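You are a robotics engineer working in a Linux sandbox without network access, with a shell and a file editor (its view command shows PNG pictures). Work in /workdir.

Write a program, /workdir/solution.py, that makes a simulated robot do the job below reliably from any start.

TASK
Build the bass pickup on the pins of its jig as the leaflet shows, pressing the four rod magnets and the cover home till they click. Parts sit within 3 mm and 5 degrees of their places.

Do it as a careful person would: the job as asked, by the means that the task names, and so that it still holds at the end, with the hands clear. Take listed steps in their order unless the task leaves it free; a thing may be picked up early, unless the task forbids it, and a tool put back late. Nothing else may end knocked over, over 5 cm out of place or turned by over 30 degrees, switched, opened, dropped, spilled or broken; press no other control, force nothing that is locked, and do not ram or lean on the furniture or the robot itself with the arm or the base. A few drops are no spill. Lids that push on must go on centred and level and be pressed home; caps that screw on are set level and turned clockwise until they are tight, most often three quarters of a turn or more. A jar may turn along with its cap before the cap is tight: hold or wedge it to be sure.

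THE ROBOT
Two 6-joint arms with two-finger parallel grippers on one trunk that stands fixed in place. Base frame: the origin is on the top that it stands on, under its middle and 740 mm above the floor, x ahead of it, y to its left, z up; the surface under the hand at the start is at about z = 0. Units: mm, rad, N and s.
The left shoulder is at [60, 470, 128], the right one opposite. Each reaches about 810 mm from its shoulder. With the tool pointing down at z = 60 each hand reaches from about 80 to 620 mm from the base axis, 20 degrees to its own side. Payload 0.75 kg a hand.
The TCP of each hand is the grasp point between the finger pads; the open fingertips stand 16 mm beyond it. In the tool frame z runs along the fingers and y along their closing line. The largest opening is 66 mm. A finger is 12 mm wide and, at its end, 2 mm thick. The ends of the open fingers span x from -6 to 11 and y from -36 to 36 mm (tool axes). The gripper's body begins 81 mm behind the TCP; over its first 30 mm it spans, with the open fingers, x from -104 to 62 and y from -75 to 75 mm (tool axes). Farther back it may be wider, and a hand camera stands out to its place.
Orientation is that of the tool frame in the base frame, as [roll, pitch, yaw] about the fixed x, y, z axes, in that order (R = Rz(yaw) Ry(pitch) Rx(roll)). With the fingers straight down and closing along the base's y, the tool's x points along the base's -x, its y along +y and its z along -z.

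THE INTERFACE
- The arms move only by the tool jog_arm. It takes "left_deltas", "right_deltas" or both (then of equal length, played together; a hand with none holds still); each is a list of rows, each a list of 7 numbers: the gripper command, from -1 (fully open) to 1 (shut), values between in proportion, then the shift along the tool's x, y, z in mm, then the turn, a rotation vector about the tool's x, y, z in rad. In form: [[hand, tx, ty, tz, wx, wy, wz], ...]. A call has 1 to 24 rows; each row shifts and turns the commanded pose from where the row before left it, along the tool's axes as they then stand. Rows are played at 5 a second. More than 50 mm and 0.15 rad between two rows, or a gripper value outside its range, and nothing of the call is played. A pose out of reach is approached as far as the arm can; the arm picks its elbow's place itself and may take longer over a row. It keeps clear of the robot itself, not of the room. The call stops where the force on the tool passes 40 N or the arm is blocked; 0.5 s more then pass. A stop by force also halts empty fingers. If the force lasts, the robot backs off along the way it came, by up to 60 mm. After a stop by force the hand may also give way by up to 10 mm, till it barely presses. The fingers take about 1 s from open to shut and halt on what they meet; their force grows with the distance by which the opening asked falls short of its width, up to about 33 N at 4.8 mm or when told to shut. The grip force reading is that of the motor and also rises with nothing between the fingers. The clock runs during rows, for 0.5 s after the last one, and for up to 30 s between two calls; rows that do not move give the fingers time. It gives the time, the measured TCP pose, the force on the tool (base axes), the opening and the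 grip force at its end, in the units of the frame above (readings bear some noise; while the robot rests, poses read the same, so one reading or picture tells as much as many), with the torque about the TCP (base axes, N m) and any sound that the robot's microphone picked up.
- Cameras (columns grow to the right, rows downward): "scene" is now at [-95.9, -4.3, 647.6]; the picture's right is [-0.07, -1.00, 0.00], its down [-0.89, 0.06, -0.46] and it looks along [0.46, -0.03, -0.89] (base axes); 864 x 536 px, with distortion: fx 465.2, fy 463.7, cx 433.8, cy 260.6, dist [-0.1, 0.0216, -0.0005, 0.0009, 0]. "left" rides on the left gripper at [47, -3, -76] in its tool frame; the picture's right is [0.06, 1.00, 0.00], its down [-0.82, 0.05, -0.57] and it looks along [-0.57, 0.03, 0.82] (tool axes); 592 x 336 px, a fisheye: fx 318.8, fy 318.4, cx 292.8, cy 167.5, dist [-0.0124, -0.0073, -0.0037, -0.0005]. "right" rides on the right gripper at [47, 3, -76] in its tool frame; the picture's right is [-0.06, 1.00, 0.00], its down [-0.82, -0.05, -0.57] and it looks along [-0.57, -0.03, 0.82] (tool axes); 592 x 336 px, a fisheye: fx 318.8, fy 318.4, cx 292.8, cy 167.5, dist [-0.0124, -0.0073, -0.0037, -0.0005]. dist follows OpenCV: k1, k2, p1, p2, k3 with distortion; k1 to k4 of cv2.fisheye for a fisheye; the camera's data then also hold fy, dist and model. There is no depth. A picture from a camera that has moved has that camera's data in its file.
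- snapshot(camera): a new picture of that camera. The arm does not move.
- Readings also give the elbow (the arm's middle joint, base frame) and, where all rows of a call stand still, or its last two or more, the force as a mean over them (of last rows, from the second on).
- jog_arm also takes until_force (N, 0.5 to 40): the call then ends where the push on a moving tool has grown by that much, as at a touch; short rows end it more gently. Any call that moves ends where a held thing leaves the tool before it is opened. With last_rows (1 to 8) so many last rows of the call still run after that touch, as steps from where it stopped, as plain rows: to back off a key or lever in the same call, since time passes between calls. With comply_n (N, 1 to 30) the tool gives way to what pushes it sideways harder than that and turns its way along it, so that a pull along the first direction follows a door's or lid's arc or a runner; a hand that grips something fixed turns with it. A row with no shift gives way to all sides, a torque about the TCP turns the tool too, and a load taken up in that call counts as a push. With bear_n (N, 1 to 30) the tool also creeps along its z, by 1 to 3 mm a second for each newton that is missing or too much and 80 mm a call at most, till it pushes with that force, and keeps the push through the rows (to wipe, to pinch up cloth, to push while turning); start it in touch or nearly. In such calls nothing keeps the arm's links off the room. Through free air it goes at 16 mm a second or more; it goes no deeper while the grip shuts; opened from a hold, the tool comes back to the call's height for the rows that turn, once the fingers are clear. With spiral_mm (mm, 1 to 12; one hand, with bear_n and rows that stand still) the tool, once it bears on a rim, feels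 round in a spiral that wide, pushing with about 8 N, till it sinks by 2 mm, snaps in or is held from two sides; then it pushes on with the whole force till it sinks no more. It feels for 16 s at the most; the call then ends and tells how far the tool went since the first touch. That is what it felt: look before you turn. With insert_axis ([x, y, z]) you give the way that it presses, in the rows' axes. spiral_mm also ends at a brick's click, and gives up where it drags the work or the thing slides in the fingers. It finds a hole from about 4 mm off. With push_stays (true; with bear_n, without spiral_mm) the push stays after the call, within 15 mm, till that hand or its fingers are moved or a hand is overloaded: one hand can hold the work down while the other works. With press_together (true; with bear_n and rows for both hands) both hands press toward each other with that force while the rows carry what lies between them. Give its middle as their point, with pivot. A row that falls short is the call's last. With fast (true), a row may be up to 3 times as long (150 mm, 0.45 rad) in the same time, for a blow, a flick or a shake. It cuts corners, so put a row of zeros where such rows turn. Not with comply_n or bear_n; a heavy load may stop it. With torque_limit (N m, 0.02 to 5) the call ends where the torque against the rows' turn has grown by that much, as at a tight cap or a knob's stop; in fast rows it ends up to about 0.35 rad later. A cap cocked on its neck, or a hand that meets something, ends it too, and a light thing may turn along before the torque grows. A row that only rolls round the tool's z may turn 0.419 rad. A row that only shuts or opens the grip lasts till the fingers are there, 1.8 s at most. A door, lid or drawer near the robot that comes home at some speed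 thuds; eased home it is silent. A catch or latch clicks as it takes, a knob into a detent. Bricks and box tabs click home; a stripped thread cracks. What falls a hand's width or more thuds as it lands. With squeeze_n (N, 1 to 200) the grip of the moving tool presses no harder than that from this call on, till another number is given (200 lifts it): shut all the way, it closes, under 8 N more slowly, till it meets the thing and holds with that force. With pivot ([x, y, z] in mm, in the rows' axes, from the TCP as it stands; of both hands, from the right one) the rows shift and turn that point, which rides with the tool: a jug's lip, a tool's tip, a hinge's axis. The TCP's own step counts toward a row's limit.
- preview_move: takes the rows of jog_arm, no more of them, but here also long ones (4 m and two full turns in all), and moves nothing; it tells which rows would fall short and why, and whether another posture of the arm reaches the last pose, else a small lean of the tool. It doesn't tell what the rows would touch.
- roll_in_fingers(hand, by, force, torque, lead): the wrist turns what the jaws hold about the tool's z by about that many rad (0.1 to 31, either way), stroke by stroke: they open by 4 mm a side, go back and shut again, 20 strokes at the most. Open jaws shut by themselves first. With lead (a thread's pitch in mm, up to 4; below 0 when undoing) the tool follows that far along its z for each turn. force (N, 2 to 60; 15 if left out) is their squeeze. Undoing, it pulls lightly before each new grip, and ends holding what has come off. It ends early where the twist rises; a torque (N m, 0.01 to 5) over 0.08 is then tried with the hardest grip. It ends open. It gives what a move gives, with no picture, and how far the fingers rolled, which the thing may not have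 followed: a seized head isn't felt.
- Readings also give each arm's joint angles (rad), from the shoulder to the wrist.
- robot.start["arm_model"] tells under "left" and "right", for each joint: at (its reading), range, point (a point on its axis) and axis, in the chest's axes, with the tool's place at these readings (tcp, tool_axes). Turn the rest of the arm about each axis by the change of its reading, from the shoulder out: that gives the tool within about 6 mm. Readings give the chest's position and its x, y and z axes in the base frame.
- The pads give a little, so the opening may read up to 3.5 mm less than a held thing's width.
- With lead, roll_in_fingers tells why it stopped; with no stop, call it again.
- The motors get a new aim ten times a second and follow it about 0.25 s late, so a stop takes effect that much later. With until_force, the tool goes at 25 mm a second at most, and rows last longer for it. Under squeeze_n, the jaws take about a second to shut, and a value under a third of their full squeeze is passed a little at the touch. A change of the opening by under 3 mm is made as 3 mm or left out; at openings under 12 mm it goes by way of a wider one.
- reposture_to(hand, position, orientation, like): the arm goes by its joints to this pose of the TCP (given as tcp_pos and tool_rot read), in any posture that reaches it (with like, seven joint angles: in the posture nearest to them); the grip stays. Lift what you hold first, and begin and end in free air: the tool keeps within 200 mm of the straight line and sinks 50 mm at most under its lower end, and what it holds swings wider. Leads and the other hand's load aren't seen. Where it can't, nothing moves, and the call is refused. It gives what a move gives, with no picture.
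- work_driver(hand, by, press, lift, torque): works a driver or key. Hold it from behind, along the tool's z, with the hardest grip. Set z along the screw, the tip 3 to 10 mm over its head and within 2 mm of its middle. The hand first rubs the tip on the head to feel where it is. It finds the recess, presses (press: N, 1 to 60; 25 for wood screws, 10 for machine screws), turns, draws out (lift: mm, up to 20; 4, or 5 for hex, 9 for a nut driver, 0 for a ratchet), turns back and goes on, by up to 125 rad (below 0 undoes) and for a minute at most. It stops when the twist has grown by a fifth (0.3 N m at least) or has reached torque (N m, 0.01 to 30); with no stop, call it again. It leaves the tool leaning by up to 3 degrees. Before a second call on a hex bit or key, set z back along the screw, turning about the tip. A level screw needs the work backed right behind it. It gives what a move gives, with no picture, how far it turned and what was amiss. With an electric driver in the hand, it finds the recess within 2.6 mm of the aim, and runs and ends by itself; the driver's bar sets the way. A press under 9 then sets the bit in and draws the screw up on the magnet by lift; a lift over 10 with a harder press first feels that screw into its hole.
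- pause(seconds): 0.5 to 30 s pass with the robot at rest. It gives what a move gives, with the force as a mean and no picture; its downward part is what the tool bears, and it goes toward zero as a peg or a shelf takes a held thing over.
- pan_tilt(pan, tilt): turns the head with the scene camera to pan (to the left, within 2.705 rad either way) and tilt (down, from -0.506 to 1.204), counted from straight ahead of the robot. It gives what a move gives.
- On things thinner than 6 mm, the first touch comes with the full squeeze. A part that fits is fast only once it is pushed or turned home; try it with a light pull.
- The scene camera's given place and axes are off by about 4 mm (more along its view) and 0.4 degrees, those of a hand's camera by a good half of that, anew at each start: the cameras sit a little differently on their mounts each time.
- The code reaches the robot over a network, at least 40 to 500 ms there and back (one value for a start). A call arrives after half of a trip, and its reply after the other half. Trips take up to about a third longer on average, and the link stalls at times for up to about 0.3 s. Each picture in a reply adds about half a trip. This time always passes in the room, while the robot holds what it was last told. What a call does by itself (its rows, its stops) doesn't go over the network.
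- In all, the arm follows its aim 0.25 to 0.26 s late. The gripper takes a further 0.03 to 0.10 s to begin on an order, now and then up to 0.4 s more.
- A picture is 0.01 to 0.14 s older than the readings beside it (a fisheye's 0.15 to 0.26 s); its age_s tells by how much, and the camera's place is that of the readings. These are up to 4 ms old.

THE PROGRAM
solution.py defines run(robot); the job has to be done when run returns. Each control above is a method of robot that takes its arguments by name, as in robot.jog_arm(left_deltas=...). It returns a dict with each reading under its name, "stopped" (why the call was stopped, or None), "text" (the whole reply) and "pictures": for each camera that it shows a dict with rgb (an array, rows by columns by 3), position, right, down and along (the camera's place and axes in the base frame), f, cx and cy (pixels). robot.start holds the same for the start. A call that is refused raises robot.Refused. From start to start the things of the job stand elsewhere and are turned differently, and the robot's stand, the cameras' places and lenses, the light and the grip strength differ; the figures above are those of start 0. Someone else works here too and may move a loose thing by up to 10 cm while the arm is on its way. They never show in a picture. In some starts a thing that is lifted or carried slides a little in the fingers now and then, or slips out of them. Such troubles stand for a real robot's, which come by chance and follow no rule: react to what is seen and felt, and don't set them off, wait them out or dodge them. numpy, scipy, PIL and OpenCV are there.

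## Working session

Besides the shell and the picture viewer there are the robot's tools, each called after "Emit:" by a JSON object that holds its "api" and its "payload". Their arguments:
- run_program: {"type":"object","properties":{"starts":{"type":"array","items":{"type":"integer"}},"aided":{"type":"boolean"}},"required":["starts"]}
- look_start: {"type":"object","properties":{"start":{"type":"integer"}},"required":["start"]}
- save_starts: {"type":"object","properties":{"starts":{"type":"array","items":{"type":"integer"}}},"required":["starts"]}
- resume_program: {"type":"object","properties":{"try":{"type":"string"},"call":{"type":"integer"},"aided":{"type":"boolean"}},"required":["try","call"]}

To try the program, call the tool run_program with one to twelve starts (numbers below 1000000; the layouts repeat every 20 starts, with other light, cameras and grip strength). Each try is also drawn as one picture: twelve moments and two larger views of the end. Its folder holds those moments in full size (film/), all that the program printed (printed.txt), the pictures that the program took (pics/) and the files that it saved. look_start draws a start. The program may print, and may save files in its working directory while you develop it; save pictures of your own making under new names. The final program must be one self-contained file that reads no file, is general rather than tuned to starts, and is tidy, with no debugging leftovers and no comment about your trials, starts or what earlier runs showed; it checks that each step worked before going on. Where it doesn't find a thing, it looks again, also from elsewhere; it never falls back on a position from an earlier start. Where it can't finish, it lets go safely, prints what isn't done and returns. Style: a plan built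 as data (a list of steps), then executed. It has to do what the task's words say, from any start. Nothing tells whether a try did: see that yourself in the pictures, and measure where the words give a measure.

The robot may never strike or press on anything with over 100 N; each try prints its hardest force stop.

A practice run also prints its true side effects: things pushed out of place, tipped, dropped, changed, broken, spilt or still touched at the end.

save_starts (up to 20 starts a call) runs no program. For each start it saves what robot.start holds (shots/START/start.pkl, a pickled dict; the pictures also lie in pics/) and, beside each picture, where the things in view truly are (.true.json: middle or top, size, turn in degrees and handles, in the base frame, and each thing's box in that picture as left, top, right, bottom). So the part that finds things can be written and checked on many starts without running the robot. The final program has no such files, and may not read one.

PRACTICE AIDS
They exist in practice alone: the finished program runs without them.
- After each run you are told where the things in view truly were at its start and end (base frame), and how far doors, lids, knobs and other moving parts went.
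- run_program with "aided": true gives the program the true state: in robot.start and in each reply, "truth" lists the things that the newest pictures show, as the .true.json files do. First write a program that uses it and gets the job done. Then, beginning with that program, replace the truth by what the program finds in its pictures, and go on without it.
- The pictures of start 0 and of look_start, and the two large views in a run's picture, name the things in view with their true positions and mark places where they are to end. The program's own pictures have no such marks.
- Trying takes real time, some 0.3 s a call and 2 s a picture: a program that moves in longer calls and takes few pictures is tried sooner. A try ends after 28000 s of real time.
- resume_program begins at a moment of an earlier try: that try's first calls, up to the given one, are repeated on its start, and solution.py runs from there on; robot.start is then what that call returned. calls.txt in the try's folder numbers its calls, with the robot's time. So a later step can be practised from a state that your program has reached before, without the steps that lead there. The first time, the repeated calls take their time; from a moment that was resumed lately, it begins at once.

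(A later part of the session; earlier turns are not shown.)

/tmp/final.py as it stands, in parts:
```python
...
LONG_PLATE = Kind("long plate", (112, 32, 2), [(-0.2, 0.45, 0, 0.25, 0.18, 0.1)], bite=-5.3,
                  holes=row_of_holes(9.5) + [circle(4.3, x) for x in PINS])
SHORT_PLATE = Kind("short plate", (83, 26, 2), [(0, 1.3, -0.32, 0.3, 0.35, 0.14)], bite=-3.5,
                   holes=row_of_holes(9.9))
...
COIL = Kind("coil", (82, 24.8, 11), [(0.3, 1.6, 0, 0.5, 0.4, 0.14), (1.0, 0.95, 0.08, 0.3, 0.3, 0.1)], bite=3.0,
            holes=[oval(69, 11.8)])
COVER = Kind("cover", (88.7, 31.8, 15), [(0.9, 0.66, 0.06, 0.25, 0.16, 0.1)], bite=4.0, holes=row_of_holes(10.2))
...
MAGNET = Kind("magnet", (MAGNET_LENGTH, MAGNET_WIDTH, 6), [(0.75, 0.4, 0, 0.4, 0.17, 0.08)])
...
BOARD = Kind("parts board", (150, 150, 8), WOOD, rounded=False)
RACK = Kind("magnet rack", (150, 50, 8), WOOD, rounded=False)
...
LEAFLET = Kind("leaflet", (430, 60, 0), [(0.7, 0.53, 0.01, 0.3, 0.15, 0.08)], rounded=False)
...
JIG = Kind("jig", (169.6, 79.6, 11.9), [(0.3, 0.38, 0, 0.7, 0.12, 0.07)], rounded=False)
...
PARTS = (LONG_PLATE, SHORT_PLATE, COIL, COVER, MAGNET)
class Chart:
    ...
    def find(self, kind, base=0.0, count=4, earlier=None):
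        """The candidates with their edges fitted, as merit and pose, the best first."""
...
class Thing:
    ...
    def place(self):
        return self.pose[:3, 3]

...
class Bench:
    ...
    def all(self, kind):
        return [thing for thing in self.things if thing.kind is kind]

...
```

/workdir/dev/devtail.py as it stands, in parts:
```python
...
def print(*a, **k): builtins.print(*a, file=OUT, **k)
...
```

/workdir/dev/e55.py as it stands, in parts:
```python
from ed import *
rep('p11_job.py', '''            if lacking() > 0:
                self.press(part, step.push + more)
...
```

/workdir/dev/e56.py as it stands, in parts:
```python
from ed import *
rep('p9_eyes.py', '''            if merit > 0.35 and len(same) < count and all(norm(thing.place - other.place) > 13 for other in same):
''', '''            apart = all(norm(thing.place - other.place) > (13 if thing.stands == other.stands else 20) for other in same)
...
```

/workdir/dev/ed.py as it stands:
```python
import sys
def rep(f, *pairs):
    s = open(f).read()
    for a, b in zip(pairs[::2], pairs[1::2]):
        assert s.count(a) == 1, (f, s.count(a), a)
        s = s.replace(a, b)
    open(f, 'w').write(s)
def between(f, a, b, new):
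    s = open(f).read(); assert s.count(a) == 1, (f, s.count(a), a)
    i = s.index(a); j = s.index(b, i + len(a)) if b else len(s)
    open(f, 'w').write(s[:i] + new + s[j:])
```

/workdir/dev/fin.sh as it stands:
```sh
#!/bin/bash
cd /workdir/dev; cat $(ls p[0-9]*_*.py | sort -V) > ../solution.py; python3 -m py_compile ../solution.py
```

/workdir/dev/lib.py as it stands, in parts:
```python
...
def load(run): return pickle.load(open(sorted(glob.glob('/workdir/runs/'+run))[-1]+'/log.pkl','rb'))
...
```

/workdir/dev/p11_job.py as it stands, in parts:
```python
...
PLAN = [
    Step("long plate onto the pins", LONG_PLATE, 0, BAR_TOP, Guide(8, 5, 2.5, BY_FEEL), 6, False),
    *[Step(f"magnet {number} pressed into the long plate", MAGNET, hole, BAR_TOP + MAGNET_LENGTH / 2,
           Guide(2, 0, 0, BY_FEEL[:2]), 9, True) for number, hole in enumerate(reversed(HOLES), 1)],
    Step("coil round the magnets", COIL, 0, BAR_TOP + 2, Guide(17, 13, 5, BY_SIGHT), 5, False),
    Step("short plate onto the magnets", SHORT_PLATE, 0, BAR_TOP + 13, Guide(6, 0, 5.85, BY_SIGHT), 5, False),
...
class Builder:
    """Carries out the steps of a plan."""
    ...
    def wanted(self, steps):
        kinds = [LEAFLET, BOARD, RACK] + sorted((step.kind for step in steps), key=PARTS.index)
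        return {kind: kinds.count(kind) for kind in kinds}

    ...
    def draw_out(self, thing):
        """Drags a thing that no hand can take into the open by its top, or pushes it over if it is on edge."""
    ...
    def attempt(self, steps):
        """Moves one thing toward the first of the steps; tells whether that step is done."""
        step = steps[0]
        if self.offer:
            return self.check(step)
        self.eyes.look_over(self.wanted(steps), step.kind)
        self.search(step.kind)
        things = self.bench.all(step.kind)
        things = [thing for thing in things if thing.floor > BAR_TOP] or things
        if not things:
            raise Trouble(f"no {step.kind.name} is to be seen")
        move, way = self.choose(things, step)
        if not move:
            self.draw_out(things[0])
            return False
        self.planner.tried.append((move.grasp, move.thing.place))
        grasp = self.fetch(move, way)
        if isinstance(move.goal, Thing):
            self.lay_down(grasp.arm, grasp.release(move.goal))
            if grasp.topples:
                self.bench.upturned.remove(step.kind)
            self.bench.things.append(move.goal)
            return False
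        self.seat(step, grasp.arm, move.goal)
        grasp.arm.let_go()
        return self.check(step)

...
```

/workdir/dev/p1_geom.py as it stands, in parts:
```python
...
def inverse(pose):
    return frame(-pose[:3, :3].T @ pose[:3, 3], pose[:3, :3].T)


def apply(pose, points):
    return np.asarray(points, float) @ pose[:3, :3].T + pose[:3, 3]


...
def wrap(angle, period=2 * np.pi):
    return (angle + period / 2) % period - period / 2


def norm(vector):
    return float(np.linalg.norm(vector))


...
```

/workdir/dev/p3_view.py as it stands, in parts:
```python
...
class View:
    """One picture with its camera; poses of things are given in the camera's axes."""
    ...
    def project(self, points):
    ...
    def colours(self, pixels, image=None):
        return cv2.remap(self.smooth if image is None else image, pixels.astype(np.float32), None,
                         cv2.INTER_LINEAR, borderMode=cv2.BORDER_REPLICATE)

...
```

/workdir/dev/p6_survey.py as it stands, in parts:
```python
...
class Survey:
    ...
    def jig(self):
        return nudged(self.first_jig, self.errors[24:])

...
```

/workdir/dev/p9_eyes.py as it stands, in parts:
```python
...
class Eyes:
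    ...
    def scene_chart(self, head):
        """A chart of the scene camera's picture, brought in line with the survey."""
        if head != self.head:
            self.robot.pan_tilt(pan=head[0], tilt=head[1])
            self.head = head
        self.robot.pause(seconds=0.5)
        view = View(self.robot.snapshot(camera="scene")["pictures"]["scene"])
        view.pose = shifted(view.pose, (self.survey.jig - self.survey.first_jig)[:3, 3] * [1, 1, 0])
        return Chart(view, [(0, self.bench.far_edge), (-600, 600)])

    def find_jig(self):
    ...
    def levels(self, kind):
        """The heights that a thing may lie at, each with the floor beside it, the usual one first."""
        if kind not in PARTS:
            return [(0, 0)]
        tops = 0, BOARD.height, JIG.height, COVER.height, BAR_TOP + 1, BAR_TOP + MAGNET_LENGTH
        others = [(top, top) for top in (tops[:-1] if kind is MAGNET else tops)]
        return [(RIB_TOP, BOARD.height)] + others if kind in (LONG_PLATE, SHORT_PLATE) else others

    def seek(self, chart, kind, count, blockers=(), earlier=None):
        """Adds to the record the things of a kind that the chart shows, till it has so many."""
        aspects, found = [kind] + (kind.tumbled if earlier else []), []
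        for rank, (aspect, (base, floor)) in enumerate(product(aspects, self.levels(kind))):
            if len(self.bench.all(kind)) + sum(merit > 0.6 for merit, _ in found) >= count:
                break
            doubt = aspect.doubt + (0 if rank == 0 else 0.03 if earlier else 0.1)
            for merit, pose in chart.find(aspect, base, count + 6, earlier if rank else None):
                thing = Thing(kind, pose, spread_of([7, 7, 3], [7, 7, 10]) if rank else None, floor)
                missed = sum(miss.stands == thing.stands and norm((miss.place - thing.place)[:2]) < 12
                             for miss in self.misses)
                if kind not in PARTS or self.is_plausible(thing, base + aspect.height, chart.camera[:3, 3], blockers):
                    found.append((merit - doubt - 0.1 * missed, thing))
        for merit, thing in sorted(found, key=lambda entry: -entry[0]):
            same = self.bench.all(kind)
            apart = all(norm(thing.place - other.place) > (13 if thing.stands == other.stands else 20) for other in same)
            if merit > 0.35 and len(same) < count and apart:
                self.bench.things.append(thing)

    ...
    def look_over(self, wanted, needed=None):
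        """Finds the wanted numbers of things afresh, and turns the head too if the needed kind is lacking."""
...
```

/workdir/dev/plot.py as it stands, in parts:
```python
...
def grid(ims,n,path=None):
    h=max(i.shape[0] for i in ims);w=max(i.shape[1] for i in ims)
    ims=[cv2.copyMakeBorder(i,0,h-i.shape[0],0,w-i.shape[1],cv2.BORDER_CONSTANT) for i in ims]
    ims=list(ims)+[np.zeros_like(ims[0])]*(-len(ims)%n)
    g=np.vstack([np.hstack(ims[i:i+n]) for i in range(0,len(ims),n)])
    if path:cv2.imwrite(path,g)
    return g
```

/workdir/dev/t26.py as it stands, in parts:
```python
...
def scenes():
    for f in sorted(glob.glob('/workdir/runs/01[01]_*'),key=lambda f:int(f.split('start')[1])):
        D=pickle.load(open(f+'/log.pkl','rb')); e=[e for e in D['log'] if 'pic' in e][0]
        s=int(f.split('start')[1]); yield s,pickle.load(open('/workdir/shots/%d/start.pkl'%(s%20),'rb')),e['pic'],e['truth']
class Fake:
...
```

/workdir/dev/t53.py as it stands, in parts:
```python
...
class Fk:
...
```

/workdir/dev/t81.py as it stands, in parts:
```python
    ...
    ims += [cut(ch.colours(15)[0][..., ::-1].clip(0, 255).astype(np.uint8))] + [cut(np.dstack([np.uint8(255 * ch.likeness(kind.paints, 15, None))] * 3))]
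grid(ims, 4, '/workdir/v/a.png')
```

```bash
cd /workdir/dev; cat > e57.py <<'EOF'
from ed import *
rep('p9_eyes.py', '''            apart = all(norm(thing.place - other.place) > (13 if thing.stands == other.stands else 20) for other in same)
            if merit > 0.35 and len(same) < count and apart:
''', '''            gaps = [norm(thing.place - other.place) - (13 if thing.stands == other.stands else 20) for other in same]
            if merit > 0.35 and len(same) < count and min(gaps, default=1) > 0:
''')
EOF
PYTHONPATH=. python3 e57.py; awk 'length>120{print FILENAME": "FNR": "length}' p[0-9]*_*.py
cat > t83.py <<'EOF'
from t53 import *
import json
KIND = dict(long=LONG_PLATE, shor=SHORT_PLATE, copp=COIL, oval=COVER, ribb=BOARD, magn=RACK, leaf=LEAFLET, **{'rod ': MAGNET})
for s in range(int(sys.argv[1]), int(sys.argv[2])):
    st = pickle.load(open('/workdir/shots/%d/start.pkl' % s, 'rb')); T = json.load(open('/workdir/shots/%d/pics/000_scene.true.json' % s))
    R = Fk(st); R.pics = st['pictures']; b = Builder(R); b.eyes.HEAD_TURNS = b.eyes.HEAD_TURNS[:1]
    try: b.eyes.find_jig()
    except Trouble: print(s, 'NO JIG'); continue
    ch = b.eyes.scene_chart(b.eyes.head); jm = ch.find(JIG)[0][0]
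    b.eyes.look_over(b.wanted(PLAN)); out = []; low = []
    for t in T:
        k = KIND.get(t['name'][:4])
        if k is None or 'tone' in t['name']: continue
        d = min([norm((x.place - t['centre'])[:2]) for x in b.bench.all(k)] + [999])
        if d > (70 if k is LEAFLET else 20): out.append('miss %s %s' % (t['name'][:4], t['centre'][:2]))
        elif k in PARTS:
            m = max([m for m, p in ch.find(k, b.eyes.levels(k)[0][0], 10) if norm((p[:3, 3] - t['centre'])[:2]) < 20] + [0])
            if m < 0.5: low.append('%s %.2f' % (t['name'][:4], m))
    for x in b.bench.things:
        if x.kind is not LEAFLET and min([norm((x.place - t['centre'])[:2]) for t in T if KIND.get(t['name'][:4]) is x.kind] + [999]) > 20: out.append('extra %s %s' % (x.kind.name[:6], x.place.round().tolist()))
    j = b.survey.jig[:2, 3]; je = norm(wrap(j - [20, 30], 50))
    if out or low or jm < 0.5 or je > 12: print(s, 'L%d' % (s % 20), 'jig %.2f %.0f' % (jm, je), *out, 'low', *low, flush=True)
EOF
(OMP_NUM_THREADS=1 python3 t83.py 500 550 > /tmp/a1 2>&1 &  OMP_NUM_THREADS=1 python3 t83.py 550 600 > /tmp/a2 2>&1; wait); cat /tmp/a1 /tmp/a2 | sed 's/\.0\b//g' | sort -k2,2 | cut -c1-170
```

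```text
                 ~^^^^^^^^
                 ~^^^^^^^^
  File "/workdir/dev/t83.py", line 12, in <module>
  File "/workdir/dev/t83.py", line 12, in <module>
Traceback (most recent call last):
Traceback (most recent call last):
TypeError: string indices must be integers, not 'str'
TypeError: string indices must be integers, not 'str'
```

```bash
cd /workdir/dev; sed -i "s/true.json' % s))$/true.json' % s))['things']/" t83.py; (OMP_NUM_THREADS=1 python3 t83.py 500 550 > /tmp/a1 2>&1 &  OMP_NUM_THREADS=1 python3 t83.py 550 600 > /tmp/a2 2>&1; wait); cat /tmp/a1 /tmp/a2 | sed 's/\.0\b//g' | sort -k2,2 | cut -c1-150 > /tmp/a3; wc -l /tmp/a3; cat /tmp/a3 | head -70
```

```text
26 /tmp/a3
500 L0 jig 0.73 8 miss rod  [459, -259] miss rod  [516, -124] miss leaf [657, -37] extra magnet [672, 200, 5] extra magnet [618, 190, 5] low
580 L0 jig 0.73 1 miss leaf [657, -37] low
501 L1 jig 0.70 10 miss copp [546, -268] low
521 L1 jig 0.75 8 miss copp [546, -268] low
510 L10 jig 0.76 6 miss leaf [529, 111] low
530 L10 jig 0.74 13 miss leaf [529, 111] low
550 L10 jig 0.68 8 miss leaf [529, 111] low
570 L10 jig 0.77 13 low
531 L11 jig 0.64 6 miss leaf [595, -6] low
572 L12 jig 0.60 9 miss rod  [277, -163] miss leaf [515, -15] extra magnet [546, -250, 5] low
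592 L12 jig 0.73 5 miss rod  [277, -163] extra magnet [552, -252, 5] low
536 L16 jig 0.75 10 miss leaf [606, 47] low
556 L16 jig 0.66 6 miss rod  [62, -282] miss leaf [606, 47] extra magnet [608, -178, 5] low
537 L17 jig 0.73 9 miss leaf [642, 106] low
577 L17 jig 0.71 7 miss rod  [255, -174] extra magnet [690, 348, 5] low
538 L18 jig 0.69 6 miss leaf [592, -9] low
519 L19 jig 0.77 10 miss leaf [604, -115] low
579 L19 jig 0.68 9 miss leaf [604, -115] low
502 L2 jig 0.78 4 miss leaf [644, 51] low
562 L2 jig 0.58 2 low copp 0.47
583 L3 jig 0.77 3 miss rod  [215, -422] extra magnet [632, 284, 5] low
507 L7 jig 0.78 11 miss leaf [536, 55] low
567 L7 jig 0.77 7 miss rod  [179, 41] extra magnet [610, -180, 5] low
588 L8 jig 0.74 3 miss rod  [186, 69] extra magnet [614, -176, 5] low
509 L9 jig 0.71 6 miss leaf [625, -143] low
529 L9 jig 0.75 6 miss leaf [625, -143] low
```

```bash
cd /workdir/dev; cat > t84.py <<'EOF'
from t53 import *
from plot import grid
ims = []
for s, p in [(500, (459, -259)), (500, (516, -124)), (501, (546, -268)), (572, (277, -163)), (592, (277, -163)), (556, (62, -282)), (577, (255, -174)), (583, (215, -422)), (567, (179, 41)), (588, (186, 69))]:
    st = pickle.load(open('/workdir/shots/%d/start.pkl' % s, 'rb')); v = View(st['pictures']['scene'])
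    R = Fk(st); R.pics = st['pictures']; b = Builder(R); b.eyes.HEAD_TURNS = b.eyes.HEAD_TURNS[:1]; b.eyes.find_jig(); ch = b.eyes.scene_chart(b.eyes.head)
    F = ch.find(MAGNET, 0, 30); m = [(i, round(m, 2)) for i, (m, q) in enumerate(F) if norm(q[:2, 3] - p) < 20][:1]
    b.eyes.look_over(b.wanted(PLAN)); got = [round(max([m for m, q in F if norm(q[:2, 3] - t.place[:2]) < 3] + [0]), 2) for t in b.bench.all(MAGNET)]
    c, seen = ch.colours(6); i, j = (np.array(p) / 2 + [0, 300]).astype(int)
    print(s, m, got)
    u = v.project(apply(inverse(v.pose), np.array([*p, 5.]))).astype(int)
    im = cv2.resize(v.rgb[max(u[1] - 30, 0):u[1] + 30, u[0] - 30:u[0] + 30, ::-1].astype(np.uint8), (240, 240), interpolation=cv2.INTER_CUBIC)
    cv2.putText(im, '%d' % s, (4, 16), 0, 0.55, (0, 255, 255), 2); ims.append(im)
grid(ims, 5, '/workdir/v/a.png')
EOF
python3 t84.py
```

```text
500 [(5, 0.66)] [0.72, 0.7, 0.69, 0.69]
500 [(10, 0.57)] [0.72, 0.7, 0.69, 0.69]
501 [] [0.78, 0.77, 0.72, 0.7]
572 [(10, 0.53)] [0.7, 0.7, 0.68, 0.63]
592 [(5, 0.58)] [0.75, 0.7, 0.66, 0.63]
556 [(4, 0.71)] [0.75, 0.72, 0.71, 0.71]
577 [(3, 0.65)] [0.78, 0.78, 0.74, 0.61]
583 [(4, 0.73)] [0.78, 0.76, 0.74, 0.74]
567 [(4, 0.63)] [0.74, 0.71, 0.7, 0.66]
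588 [(5, 0.67)] [0.76, 0.76, 0.71, 0.68]
```

View /workdir/v/a.png

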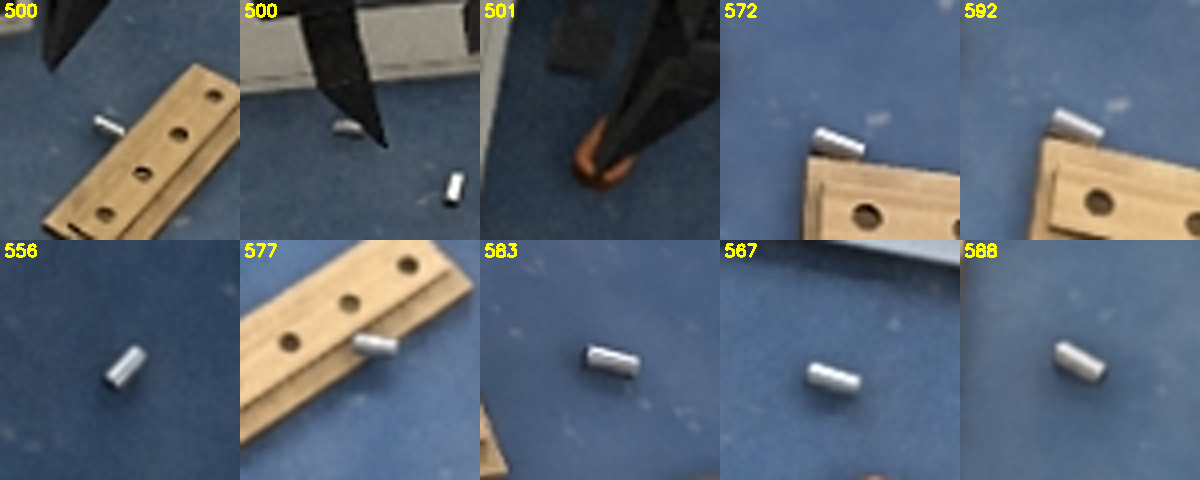

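```bash
cd /workdir/dev; cat > e58.py <<'EOF'
from ed import *
rep('p11_job.py', '''        if not move:
            self.draw_out(things[0])
''', '''        if not move:
            self.eyes.misses.append(things[0])
            self.draw_out(things[0])
''')
EOF
PYTHONPATH=. python3 e58.py; ./fin.sh; mkdir -p old/v58; cp p*.py devtail.py old/v58/; cp ../solution.py old/v58/solution.py; diff old/v54/solution.py ../solution.py; md5sum ../solution.py
```

```text
1219c1219,1220
<             if merit > 0.35 and len(same) < count and all(norm(thing.place - other.place) > 13 for other in same):
---
>             gaps = [norm(thing.place - other.place) - (13 if thing.stands == other.stands else 20) for other in same]
>             if merit > 0.35 and len(same) < count and min(gaps, default=1) > 0:
1906a1908
>                 print(f"{step.name}: pressed again, as a part was heard to come loose")
1924a1927
>             self.eyes.misses.append(things[0])
a5c5fab374701ee25b51b981d6878fe2  ../solution.py
```

Emit:
{"api": "run_program", "payload": {"starts": [308,309,310,311,312,313,314,315,316,317]}}

```text
start 308: the program ran to its end; ended at 874 s after 571 calls; force stops 0; side effects: none; picture: runs/056_start308/film.png
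truly, at the start (base frame, mm): long bobbin plate middle [157.0, 194.0, 17.0], turned -93.0 degrees; copper coil middle [397.0, -377.0, 6.0], turned -30.0 degrees; short bobbin plate middle [237.0, 189.0, 17.0], turned -93.0 degrees; rod magnet middle [183.0, -226.0, 5.0], turned -86.0 degrees; rod magnet middle [186.0, 69.0, 5.0], turned 148.0 degrees; rod magnet middle [61.0, -303.0, 5.0], turned -145.0 degrees; rod magnet middle [195.0, -327.0, 5.0], turned -127.0 degrees; oval pickup cover middle [330.0, -190.0, 8.0], turned -98.0 degrees; magnet rack middle [250.0, -240.0, 7.0], turned -90.0 degrees; ribbed parts board middle [197.0, 191.0, 8.0], turned -93.0 degrees; leaflet middle [587.0, 49.0, 133.0], turned -82.0 degrees
truly, at the end (base frame, mm): long bobbin plate middle [320.0, -20.0, 31.0], turned -90.0 degrees; short bobbin plate middle [320.0, -20.0, 44.0], turned 90.0 degrees; rod magnet middle [320.0, -10.0, 40.0], turned -89.0 degrees; rod magnet middle [320.0, -29.0, 40.0], turned -59.0 degrees; rod magnet middle [320.0, -48.0, 40.0], turned -93.0 degrees; rod magnet middle [320.0, 9.0, 40.0], turned -32.0 degrees; oval pickup cover middle [320.0, -20.0, 40.0], turned -90.0 degrees; magnet rack middle [250.0, -240.0, 7.0], turned -90.0 degrees; ribbed parts board middle [197.0, 191.0, 8.0], turned -93.0 degrees
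done: long plate onto the pins
done: magnet 1 pressed into the long plate
done: magnet 2 pressed into the long plate
done: magnet 3 pressed into the long plate
done: magnet 4 pressed into the long plate
done: coil round the magnets
done: short plate onto the magnets
done: cover pressed on

start 309: the program ran to its end; ended at 1069 s after 574 calls; force stops 0; side effects: none; picture: runs/056_start309/film.png
truly, at the start (base frame, mm): long bobbin plate middle [274.0, 154.0, 17.0], turned -105.0 degrees; copper coil middle [273.0, -164.0, 6.0], turned 142.0 degrees; short bobbin plate middle [352.0, 133.0, 17.0], turned -105.0 degrees; rod magnet middle [480.0, -53.0, 5.0], turned -84.0 degrees; rod magnet middle [259.0, -13.0, 5.0], turned -91.0 degrees; rod magnet middle [446.0, -94.0, 5.0], turned 138.0 degrees; rod magnet middle [181.0, -77.0, 5.0], turned -89.0 degrees; oval pickup cover middle [439.0, -235.0, 8.0], turned -122.0 degrees; ribbed parts board middle [313.0, 143.0, 8.0], turned -105.0 degrees; magnet rack middle [300.0, -290.0, 7.0], turned -90.0 degrees; leaflet middle [625.0, -143.0, 133.0], turned -89.0 degrees
truly, at the end (base frame, mm): long bobbin plate middle [370.0, -70.0, 31.0], turned 90.0 degrees; short bobbin plate middle [370.0, -69.0, 44.0], turned 91.0 degrees; rod magnet middle [370.0, -41.0, 40.0], turned -106.0 degrees; rod magnet middle [370.0, -79.0, 40.0], turned -92.0 degrees; rod magnet middle [370.0, -60.0, 40.0], turned -64.0 degrees; rod magnet middle [370.0, -98.0, 40.0], turned -44.0 degrees; oval pickup cover middle [370.0, -70.0, 40.0], turned 90.0 degrees; magnet rack middle [300.0, -290.0, 7.0], turned -90.0 degrees; short tone bar middle [250.0, 810.0, 7.0], turned 0.0 degrees; ribbed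 parts board middle [313.0, 143.0, 8.0], turned -105.0 degrees
done: long plate onto the pins
done: magnet 1 pressed into the long plate
done: magnet 2 pressed into the long plate
done: magnet 3 pressed into the long plate
done: magnet 4 pressed into the long plate
done: coil round the magnets
done: short plate onto the magnets
done: cover pressed on

start 310: the program ran to its end; ended at 748 s after 469 calls; force stops 0; side effects: none; picture: runs/056_start310/film.png
truly, at the start (base frame, mm): long bobbin plate middle [165.0, 255.0, 17.0], turned -53.0 degrees; copper coil middle [151.0, 64.0, 6.0], turned -46.0 degrees; short bobbin plate middle [229.0, 303.0, 17.0], turned -53.0 degrees; rod magnet middle [371.0, -154.0, 5.0], turned -16.0 degrees; rod magnet middle [104.0, -276.0, 5.0], turned -172.0 degrees; rod magnet middle [163.0, -84.0, 5.0], turned 40.0 degrees; rod magnet middle [277.0, -311.0, 5.0], turned 29.0 degrees; oval pickup cover middle [286.0, -128.0, 8.0], turned 91.0 degrees; leaflet middle [529.0, 111.0, 133.0], turned -91.0 degrees; magnet rack middle [200.0, -190.0, 7.0], turned -90.0 degrees; ribbed parts board middle [197.0, 279.0, 8.0], turned -53.0 degrees
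truly, at the end (base frame, mm): long bobbin plate middle [270.0, 30.0, 31.0], turned -90.0 degrees; short bobbin plate middle [270.0, 30.0, 44.0], turned -90.0 degrees; rod magnet middle [270.0, 20.0, 40.0], turned -76.0 degrees; rod magnet middle [270.0, 1.0, 40.0], turned -74.0 degrees; rod magnet middle [270.0, 39.0, 40.0], turned -76.0 degrees; rod magnet middle [270.0, 58.0, 40.0], turned -14.0 degrees; oval pickup cover middle [270.0, 30.0, 40.0], turned 90.0 degrees; ribbed parts board middle [197.0, 279.0, 8.0], turned -53.0 degrees; magnet rack middle [200.0, -190.0, 7.0], turned -90.0 degrees
done: long plate onto the pins
done: magnet 1 pressed into the long plate
done: magnet 2 pressed into the long plate
done: magnet 3 pressed into the long plate
done: magnet 4 pressed into the long plate
done: coil round the magnets
done: short plate onto the magnets
done: cover pressed on

start 311: the program ran to its end; ended at 778 s after 576 calls; force stops 0; side effects: none; picture: runs/056_start311/film.png
truly, at the start (base frame, mm): long bobbin plate middle [240.0, 242.0, 17.0], turned -98.0 degrees; copper coil middle [174.0, -3.0, 6.0], turned 81.0 degrees; short bobbin plate middle [319.0, 230.0, 17.0], turned -98.0 degrees; rod magnet middle [429.0, 68.0, 5.0], turned 132.0 degrees; rod magnet middle [58.0, -100.0, 5.0], turned -123.0 degrees; rod magnet middle [307.0, 100.0, 5.0], turned 85.0 degrees; rod magnet middle [382.0, -319.0, 5.0], turned -22.0 degrees; oval pickup cover middle [166.0, -298.0, 8.0], turned 89.0 degrees; ribbed parts board middle [279.0, 236.0, 8.0], turned -98.0 degrees; magnet rack middle [250.0, -240.0, 7.0], turned -90.0 degrees; leaflet middle [595.0, -6.0, 133.0], turned -93.0 degrees
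truly, at the end (base frame, mm): long bobbin plate middle [320.0, -20.0, 31.0], turned 90.0 degrees; short bobbin plate middle [320.0, -20.0, 44.0], turned -90.0 degrees; rod magnet middle [320.0, -10.0, 40.0], turned -60.0 degrees; rod magnet middle [320.0, -29.0, 40.0], turned -58.0 degrees; rod magnet middle [320.0, -48.0, 40.0], turned -59.0 degrees; rod magnet middle [320.0, 9.0, 40.0], turned -31.0 degrees; oval pickup cover middle [320.0, -20.0, 40.0], turned 90.0 degrees; ribbed parts board middle [279.0, 236.0, 8.0], turned -98.0 degrees; magnet rack middle [250.0, -240.0, 7.0], turned -90.0 degrees
done: long plate onto the pins
done: magnet 1 pressed into the long plate
done: magnet 2 pressed into the long plate
done: magnet 3 pressed into the long plate
done: magnet 4 pressed into the long plate
done: coil round the magnets
done: short plate onto the magnets
done: cover pressed on

start 312: the program ran to its end; ended at 801 s after 576 calls; force stops 0; side effects: none; picture: runs/056_start312/film.png
truly, at the start (base frame, mm): long bobbin plate middle [131.0, 275.0, 17.0], turned -75.0 degrees; copper coil middle [140.0, 20.0, 6.0], turned 6.0 degrees; short bobbin plate middle [208.0, 296.0, 17.0], turned -75.0 degrees; rod magnet middle [263.0, -108.0, 5.0], turned 130.0 degrees; rod magnet middle [158.0, -281.0, 5.0], turned -72.0 degrees; rod magnet middle [60.0, -151.0, 5.0], turned -172.0 degrees; rod magnet middle [277.0, -163.0, 5.0], turned -21.0 degrees; oval pickup cover middle [332.0, -78.0, 8.0], turned 51.0 degrees; magnet rack middle [239.0, -224.0, 7.0], turned -96.0 degrees; leaflet middle [515.0, -15.0, 133.0], turned -83.0 degrees; ribbed parts board middle [170.0, 285.0, 8.0], turned -75.0 degrees
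truly, at the end (base frame, mm): long bobbin plate middle [270.0, 30.0, 31.0], turned -90.0 degrees; short bobbin plate middle [270.0, 29.0, 44.0], turned -90.0 degrees; rod magnet middle [270.0, 58.0, 40.0], turned 66.0 degrees; rod magnet middle [270.0, 39.0, 40.0], turned -73.0 degrees; rod magnet middle [270.0, 20.0, 40.0], turned -45.0 degrees; rod magnet middle [270.0, 1.0, 40.0], turned -73.0 degrees; oval pickup cover middle [270.0, 30.0, 40.0], turned 90.0 degrees; ribbed parts board middle [170.0, 285.0, 8.0], turned -75.0 degrees; magnet rack middle [238.0, -221.0, 7.0], turned -95.0 degrees
done: long plate onto the pins
done: magnet 1 pressed into the long plate
done: magnet 2 pressed into the long plate
magnet 3 pressed into the long plate: the hand has less room at the magnet than it seemed
done: magnet 3 pressed into the long plate
done: magnet 4 pressed into the long plate
done: coil round the magnets
done: short plate onto the magnets
done: cover pressed on

start 313: the program ran to its end; ended at 854 s after 594 calls; force stops 0; side effects: none; picture: runs/056_start313/film.png
truly, at the start (base frame, mm): long bobbin plate middle [245.0, 147.0, 17.0], turned -51.0 degrees; copper coil middle [225.0, -92.0, 6.0], turned 161.0 degrees; short bobbin plate middle [307.0, 197.0, 17.0], turned -51.0 degrees; rod magnet middle [450.0, -84.0, 5.0], turned -12.0 degrees; rod magnet middle [311.0, -51.0, 5.0], turned -79.0 degrees; rod magnet middle [386.0, -249.0, 5.0], turned 107.0 degrees; rod magnet middle [223.0, -163.0, 5.0], turned 116.0 degrees; oval pickup cover middle [490.0, -443.0, 8.0], turned 133.0 degrees; ribbed parts board middle [276.0, 172.0, 8.0], turned -51.0 degrees; leaflet middle [598.0, -82.0, 133.0], turned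 -86.0 degrees; magnet rack middle [300.0, -290.0, 7.0], turned -90.0 degrees
truly, at the end (base frame, mm): long bobbin plate middle [370.0, -70.0, 31.0], turned 90.0 degrees; copper coil middle [369.0, -70.0, 38.0], turned 91.0 degrees; short bobbin plate middle [370.0, -71.0, 44.0], turned 91.0 degrees; rod magnet middle [370.0, -42.0, 40.0], turned -116.0 degrees; rod magnet middle [370.0, -61.0, 40.0], turned -15.0 degrees; rod magnet middle [370.0, -99.0, 40.0], turned -107.0 degrees; rod magnet middle [370.0, -80.0, 40.0], turned -164.0 degrees; oval pickup cover middle [370.0, -70.0, 40.0], turned -90.0 degrees; magnet rack middle [300.0, -290.0, 7.0], turned -90.0 degrees; ribbed parts board middle [276.0, 172.0, 8.0], turned -51.0 degrees
done: long plate onto the pins
done: magnet 1 pressed into the long plate
magnet 2 pressed into the long plate: the magnet is not where it was
magnet 2 pressed into the long plate: the magnet is not where it was
done: magnet 2 pressed into the long plate
done: magnet 3 pressed into the long plate
done: magnet 4 pressed into the long plate
done: coil round the magnets
done: short plate onto the magnets
done: cover pressed on

start 314: the program ran to its end; ended at 870 s after 578 calls; force stops 0; side effects: none; picture: runs/056_start314/film.png
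truly, at the start (base frame, mm): long bobbin plate middle [182.0, 223.0, 17.0], turned -98.0 degrees; copper coil middle [65.0, -196.0, 6.0], turned 112.0 degrees; short bobbin plate middle [262.0, 212.0, 17.0], turned -98.0 degrees; rod magnet middle [201.0, -357.0, 5.0], turned 115.0 degrees; rod magnet middle [381.0, -175.0, 5.0], turned -9.0 degrees; rod magnet middle [244.0, -127.0, 5.0], turned -151.0 degrees; rod magnet middle [177.0, -153.0, 5.0], turned -47.0 degrees; oval pickup cover middle [435.0, -226.0, 8.0], turned 81.0 degrees; magnet rack middle [250.0, -240.0, 7.0], turned -90.0 degrees; ribbed parts board middle [222.0, 217.0, 8.0], turned -98.0 degrees; leaflet middle [592.0, 63.0, 133.0], turned -90.0 degrees
truly, at the end (base frame, mm): long bobbin plate middle [320.0, -20.0, 31.0], turned -90.0 degrees; short bobbin plate middle [320.0, -19.0, 44.0], turned -90.0 degrees; rod magnet middle [320.0, -48.0, 40.0], turned -89.0 degrees; rod magnet middle [320.0, -10.0, 40.0], turned -86.0 degrees; rod magnet middle [320.0, 9.0, 40.0], turned -62.0 degrees; rod magnet middle [320.0, -29.0, 40.0], turned -31.0 degrees; oval pickup cover middle [320.0, -20.0, 40.0], turned -90.0 degrees; magnet rack middle [250.0, -240.0, 7.0], turned -90.0 degrees; ribbed parts board middle [222.0, 217.0, 8.0], turned -98.0 degrees
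done: long plate onto the pins
done: magnet 1 pressed into the long plate
magnet 2 pressed into the long plate: the magnet is not where it was
done: magnet 2 pressed into the long plate
done: magnet 3 pressed into the long plate
done: magnet 4 pressed into the long plate
done: coil round the magnets
done: short plate onto the magnets
done: cover pressed on

start 315: the program ran to its end; ended at 767 s after 558 calls; force stops 0; side effects: none; picture: runs/056_start315/film.png
truly, at the start (base frame, mm): long bobbin plate middle [139.0, 235.0, 17.0], turned -117.0 degrees; copper coil middle [195.0, 28.0, 6.0], turned -80.0 degrees; short bobbin plate middle [210.0, 199.0, 17.0], turned -117.0 degrees; rod magnet middle [50.0, -285.0, 5.0], turned 67.0 degrees; rod magnet middle [133.0, -18.0, 5.0], turned -120.0 degrees; rod magnet middle [123.0, -138.0, 5.0], turned -92.0 degrees; rod magnet middle [364.0, -301.0, 5.0], turned -170.0 degrees; oval pickup cover middle [361.0, -407.0, 8.0], turned 72.0 degrees; leaflet middle [510.0, 37.0, 133.0], turned -102.0 degrees; ribbed parts board middle [175.0, 217.0, 8.0], turned -117.0 degrees; magnet rack middle [200.0, -240.0, 7.0], turned -90.0 degrees
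truly, at the end (base frame, mm): long bobbin plate middle [270.0, -20.0, 31.0], turned 90.0 degrees; copper coil middle [270.0, -19.0, 38.0], turned -90.0 degrees; short bobbin plate middle [270.0, -20.0, 44.0], turned -90.0 degrees; rod magnet middle [270.0, -48.0, 40.0], turned -74.0 degrees; rod magnet middle [270.0, -29.0, 40.0], turned -45.0 degrees; rod magnet middle [270.0, 9.0, 40.0], turned -48.0 degrees; rod magnet middle [270.0, -10.0, 40.0], turned -30.0 degrees; oval pickup cover middle [270.0, -20.0, 40.0], turned 90.0 degrees; magnet rack middle [200.0, -240.0, 7.0], turned -90.0 degrees; ribbed parts board middle [175.0, 217.0, 8.0], turned -117.0 degrees
done: long plate onto the pins
done: magnet 1 pressed into the long plate
done: magnet 2 pressed into the long plate
done: magnet 3 pressed into the long plate
done: magnet 4 pressed into the long plate
done: coil round the magnets
done: short plate onto the magnets
done: cover pressed on

start 316: the program ran to its end; ended at 865 s after 557 calls; force stops 0; side effects: none; picture: runs/056_start316/film.png
truly, at the start (base frame, mm): long bobbin plate middle [283.0, 166.0, 17.0], turned -89.0 degrees; copper coil middle [434.0, -21.0, 6.0], turned 82.0 degrees; short bobbin plate middle [363.0, 168.0, 17.0], turned -89.0 degrees; rod magnet middle [206.0, 10.0, 5.0], turned -81.0 degrees; rod magnet middle [62.0, -282.0, 5.0], turned -157.0 degrees; rod magnet middle [157.0, -93.0, 5.0], turned -96.0 degrees; rod magnet middle [147.0, -42.0, 5.0], turned -3.0 degrees; oval pickup cover middle [442.0, -341.0, 8.0], turned 166.0 degrees; ribbed parts board middle [323.0, 167.0, 8.0], turned -89.0 degrees; magnet rack middle [250.0, -240.0, 7.0], turned -90.0 degrees; leaflet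 middle [606.0, 47.0, 133.0], turned -85.0 degrees
truly, at the end (base frame, mm): long bobbin plate middle [320.0, -20.0, 31.0], turned 90.0 degrees; short bobbin plate middle [320.0, -19.0, 44.0], turned -90.0 degrees; rod magnet middle [320.0, -10.0, 40.0], turned -60.0 degrees; rod magnet middle [320.0, -48.0, 40.0], turned -60.0 degrees; rod magnet middle [320.0, 9.0, 40.0], turned -60.0 degrees; rod magnet middle [320.0, -29.0, 40.0], turned -34.0 degrees; oval pickup cover middle [320.0, -20.0, 40.0], turned -90.0 degrees; magnet rack middle [250.0, -240.0, 7.0], turned -90.0 degrees; ribbed parts board middle [323.0, 167.0, 8.0], turned -89.0 degrees
done: long plate onto the pins
done: magnet 1 pressed into the long plate
magnet 2 pressed into the long plate: the magnet is not where it was
done: magnet 2 pressed into the long plate
done: magnet 3 pressed into the long plate
done: magnet 4 pressed into the long plate
done: coil round the magnets
done: short plate onto the magnets
done: cover pressed on

start 317: the program ran to its end; ended at 759 s after 506 calls; force stops 0; side effects: none; picture: runs/056_start317/film.png
truly, at the start (base frame, mm): long bobbin plate middle [206.0, 162.0, 17.0], turned -99.0 degrees; copper coil middle [490.0, -34.0, 6.0], turned -74.0 degrees; short bobbin plate middle [285.0, 150.0, 17.0], turned -99.0 degrees; rod magnet middle [297.0, -39.0, 5.0], turned -153.0 degrees; rod magnet middle [255.0, -174.0, 13.0], turned -53.0 degrees; rod magnet middle [466.0, -145.0, 5.0], turned 36.0 degrees; rod magnet middle [387.0, -92.0, 5.0], turned 89.0 degrees; oval pickup cover middle [252.0, -339.0, 8.0], turned 38.0 degrees; ribbed parts board middle [246.0, 156.0, 8.0], turned -99.0 degrees; magnet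 rack middle [270.0, -151.0, 7.0], turned -60.0 degrees; leaflet middle [642.0, 106.0, 133.0], turned -88.0 degrees
truly, at the end (base frame, mm): long bobbin plate middle [370.0, 30.0, 31.0], turned -90.0 degrees; short bobbin plate middle [370.0, 29.0, 44.0], turned 90.0 degrees; rod magnet middle [370.0, 20.0, 40.0], turned -76.0 degrees; rod magnet middle [370.0, 1.0, 40.0], turned 14.0 degrees; rod magnet middle [370.0, 58.0, 40.0], turned -104.0 degrees; rod magnet middle [370.0, 39.0, 40.0], turned -104.0 degrees; oval pickup cover middle [370.0, 30.0, 40.0], turned -90.0 degrees; ribbed parts board middle [246.0, 156.0, 8.0], turned -99.0 degrees; magnet rack middle [274.0, -146.0, 7.0], turned -60.0 degrees
done: long plate onto the pins
done: magnet 1 pressed into the long plate
done: magnet 2 pressed into the long plate
done: magnet 3 pressed into the long plate
magnet 4 pressed into the long plate: the fingers did not close on the magnet
done: magnet 4 pressed into the long plate
done: coil round the magnets
done: short plate onto the magnets
done: cover pressed on
```

```bash
cd /workdir; md5sum solution.py; wc -l solution.py; ls runs | tail -15; ls runs/056_start312
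```

```text
a5c5fab374701ee25b51b981d6878fe2  solution.py
1997 solution.py
050_start183
050_start188
050_start189
050_start193
050_start195
056_start308
056_start309
056_start310
056_start311
056_start312
056_start313
056_start314
056_start315
056_start316
056_start317
calls.txt
film
film.png
pics
printed.txt
solution.py
```

View /workdir/runs/056_start312/film.png

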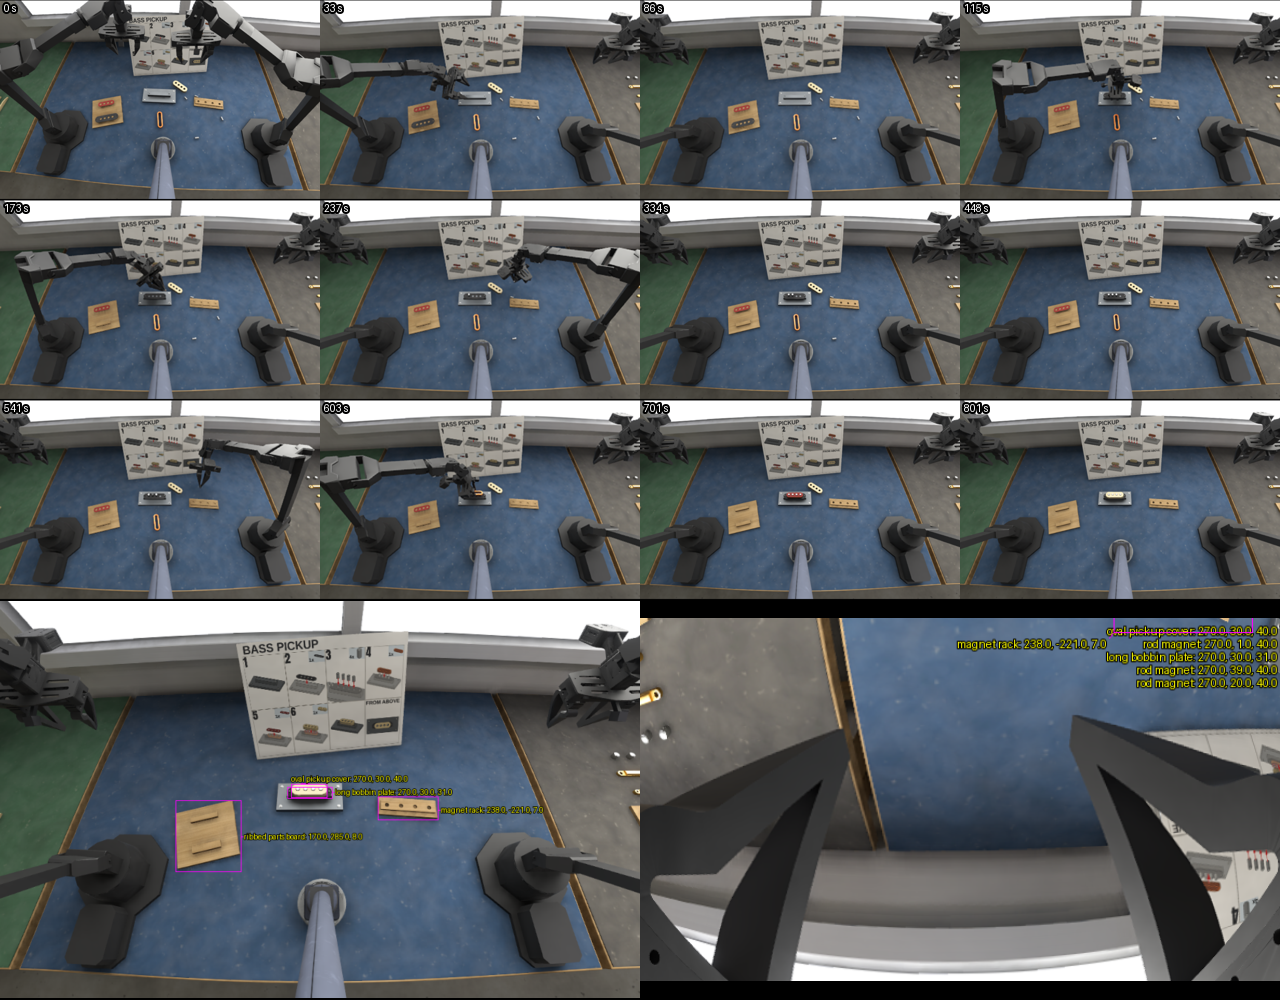

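View /workdir/runs/056_start317/film.png

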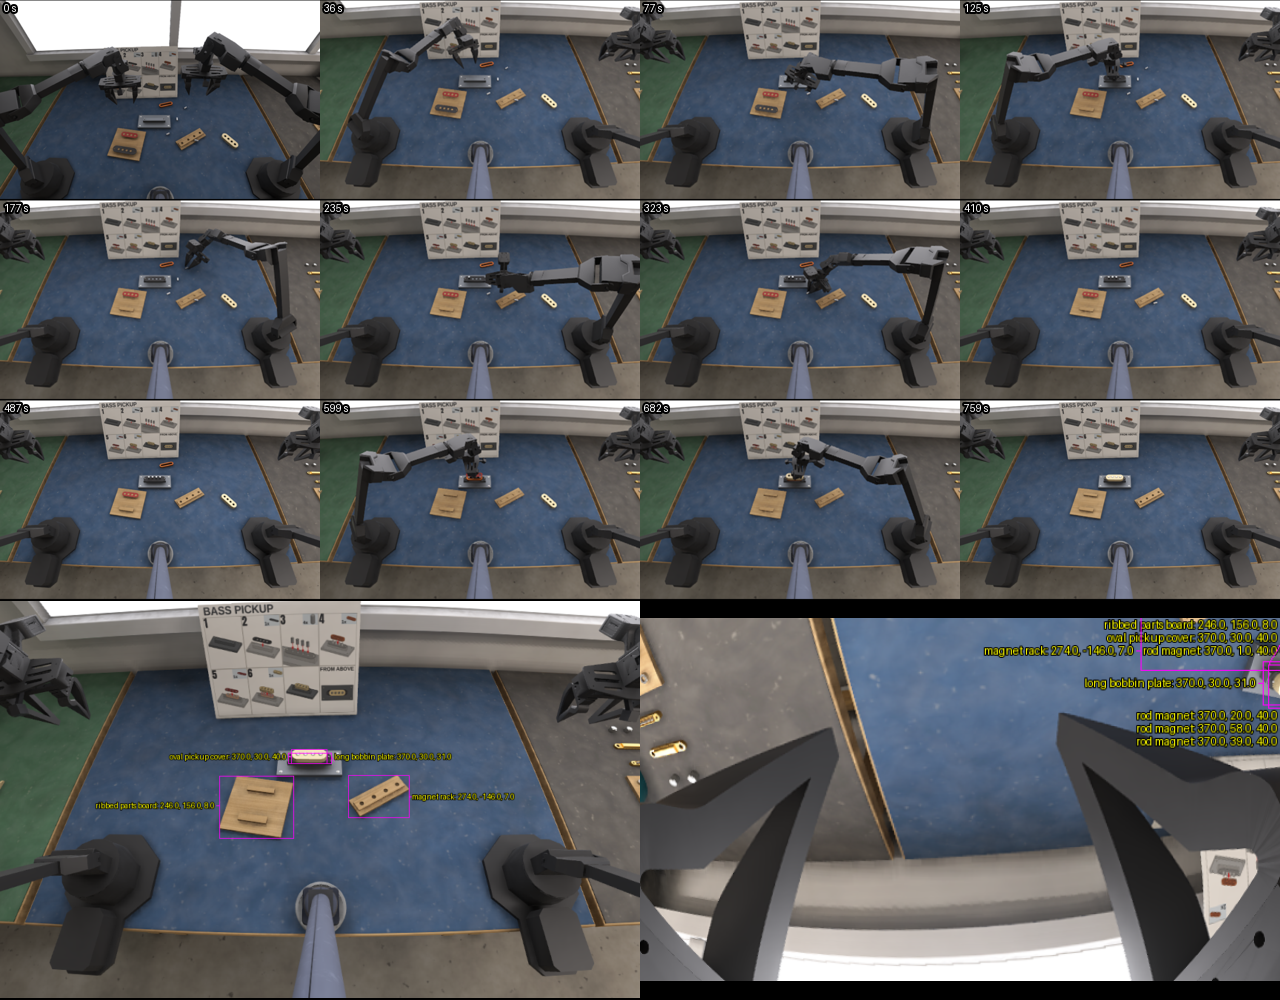

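```bash
cd /workdir; for s in 312 313 317; do echo == $s; cat runs/056_start$s/printed.txt | head -60; done
```

```text
== 312
done: long plate onto the pins
done: magnet 1 pressed into the long plate
done: magnet 2 pressed into the long plate
magnet 3 pressed into the long plate: the hand has less room at the magnet than it seemed
done: magnet 3 pressed into the long plate
done: magnet 4 pressed into the long plate
done: coil round the magnets
done: short plate onto the magnets
done: cover pressed on
== 313
done: long plate onto the pins
done: magnet 1 pressed into the long plate
magnet 2 pressed into the long plate: the magnet is not where it was
magnet 2 pressed into the long plate: the magnet is not where it was
done: magnet 2 pressed into the long plate
done: magnet 3 pressed into the long plate
done: magnet 4 pressed into the long plate
done: coil round the magnets
done: short plate onto the magnets
done: cover pressed on
== 317
done: long plate onto the pins
done: magnet 1 pressed into the long plate
done: magnet 2 pressed into the long plate
done: magnet 3 pressed into the long plate
magnet 4 pressed into the long plate: the fingers did not close on the magnet
done: magnet 4 pressed into the long plate
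done: coil round the magnets
done: short plate onto the magnets
done: cover pressed on
```

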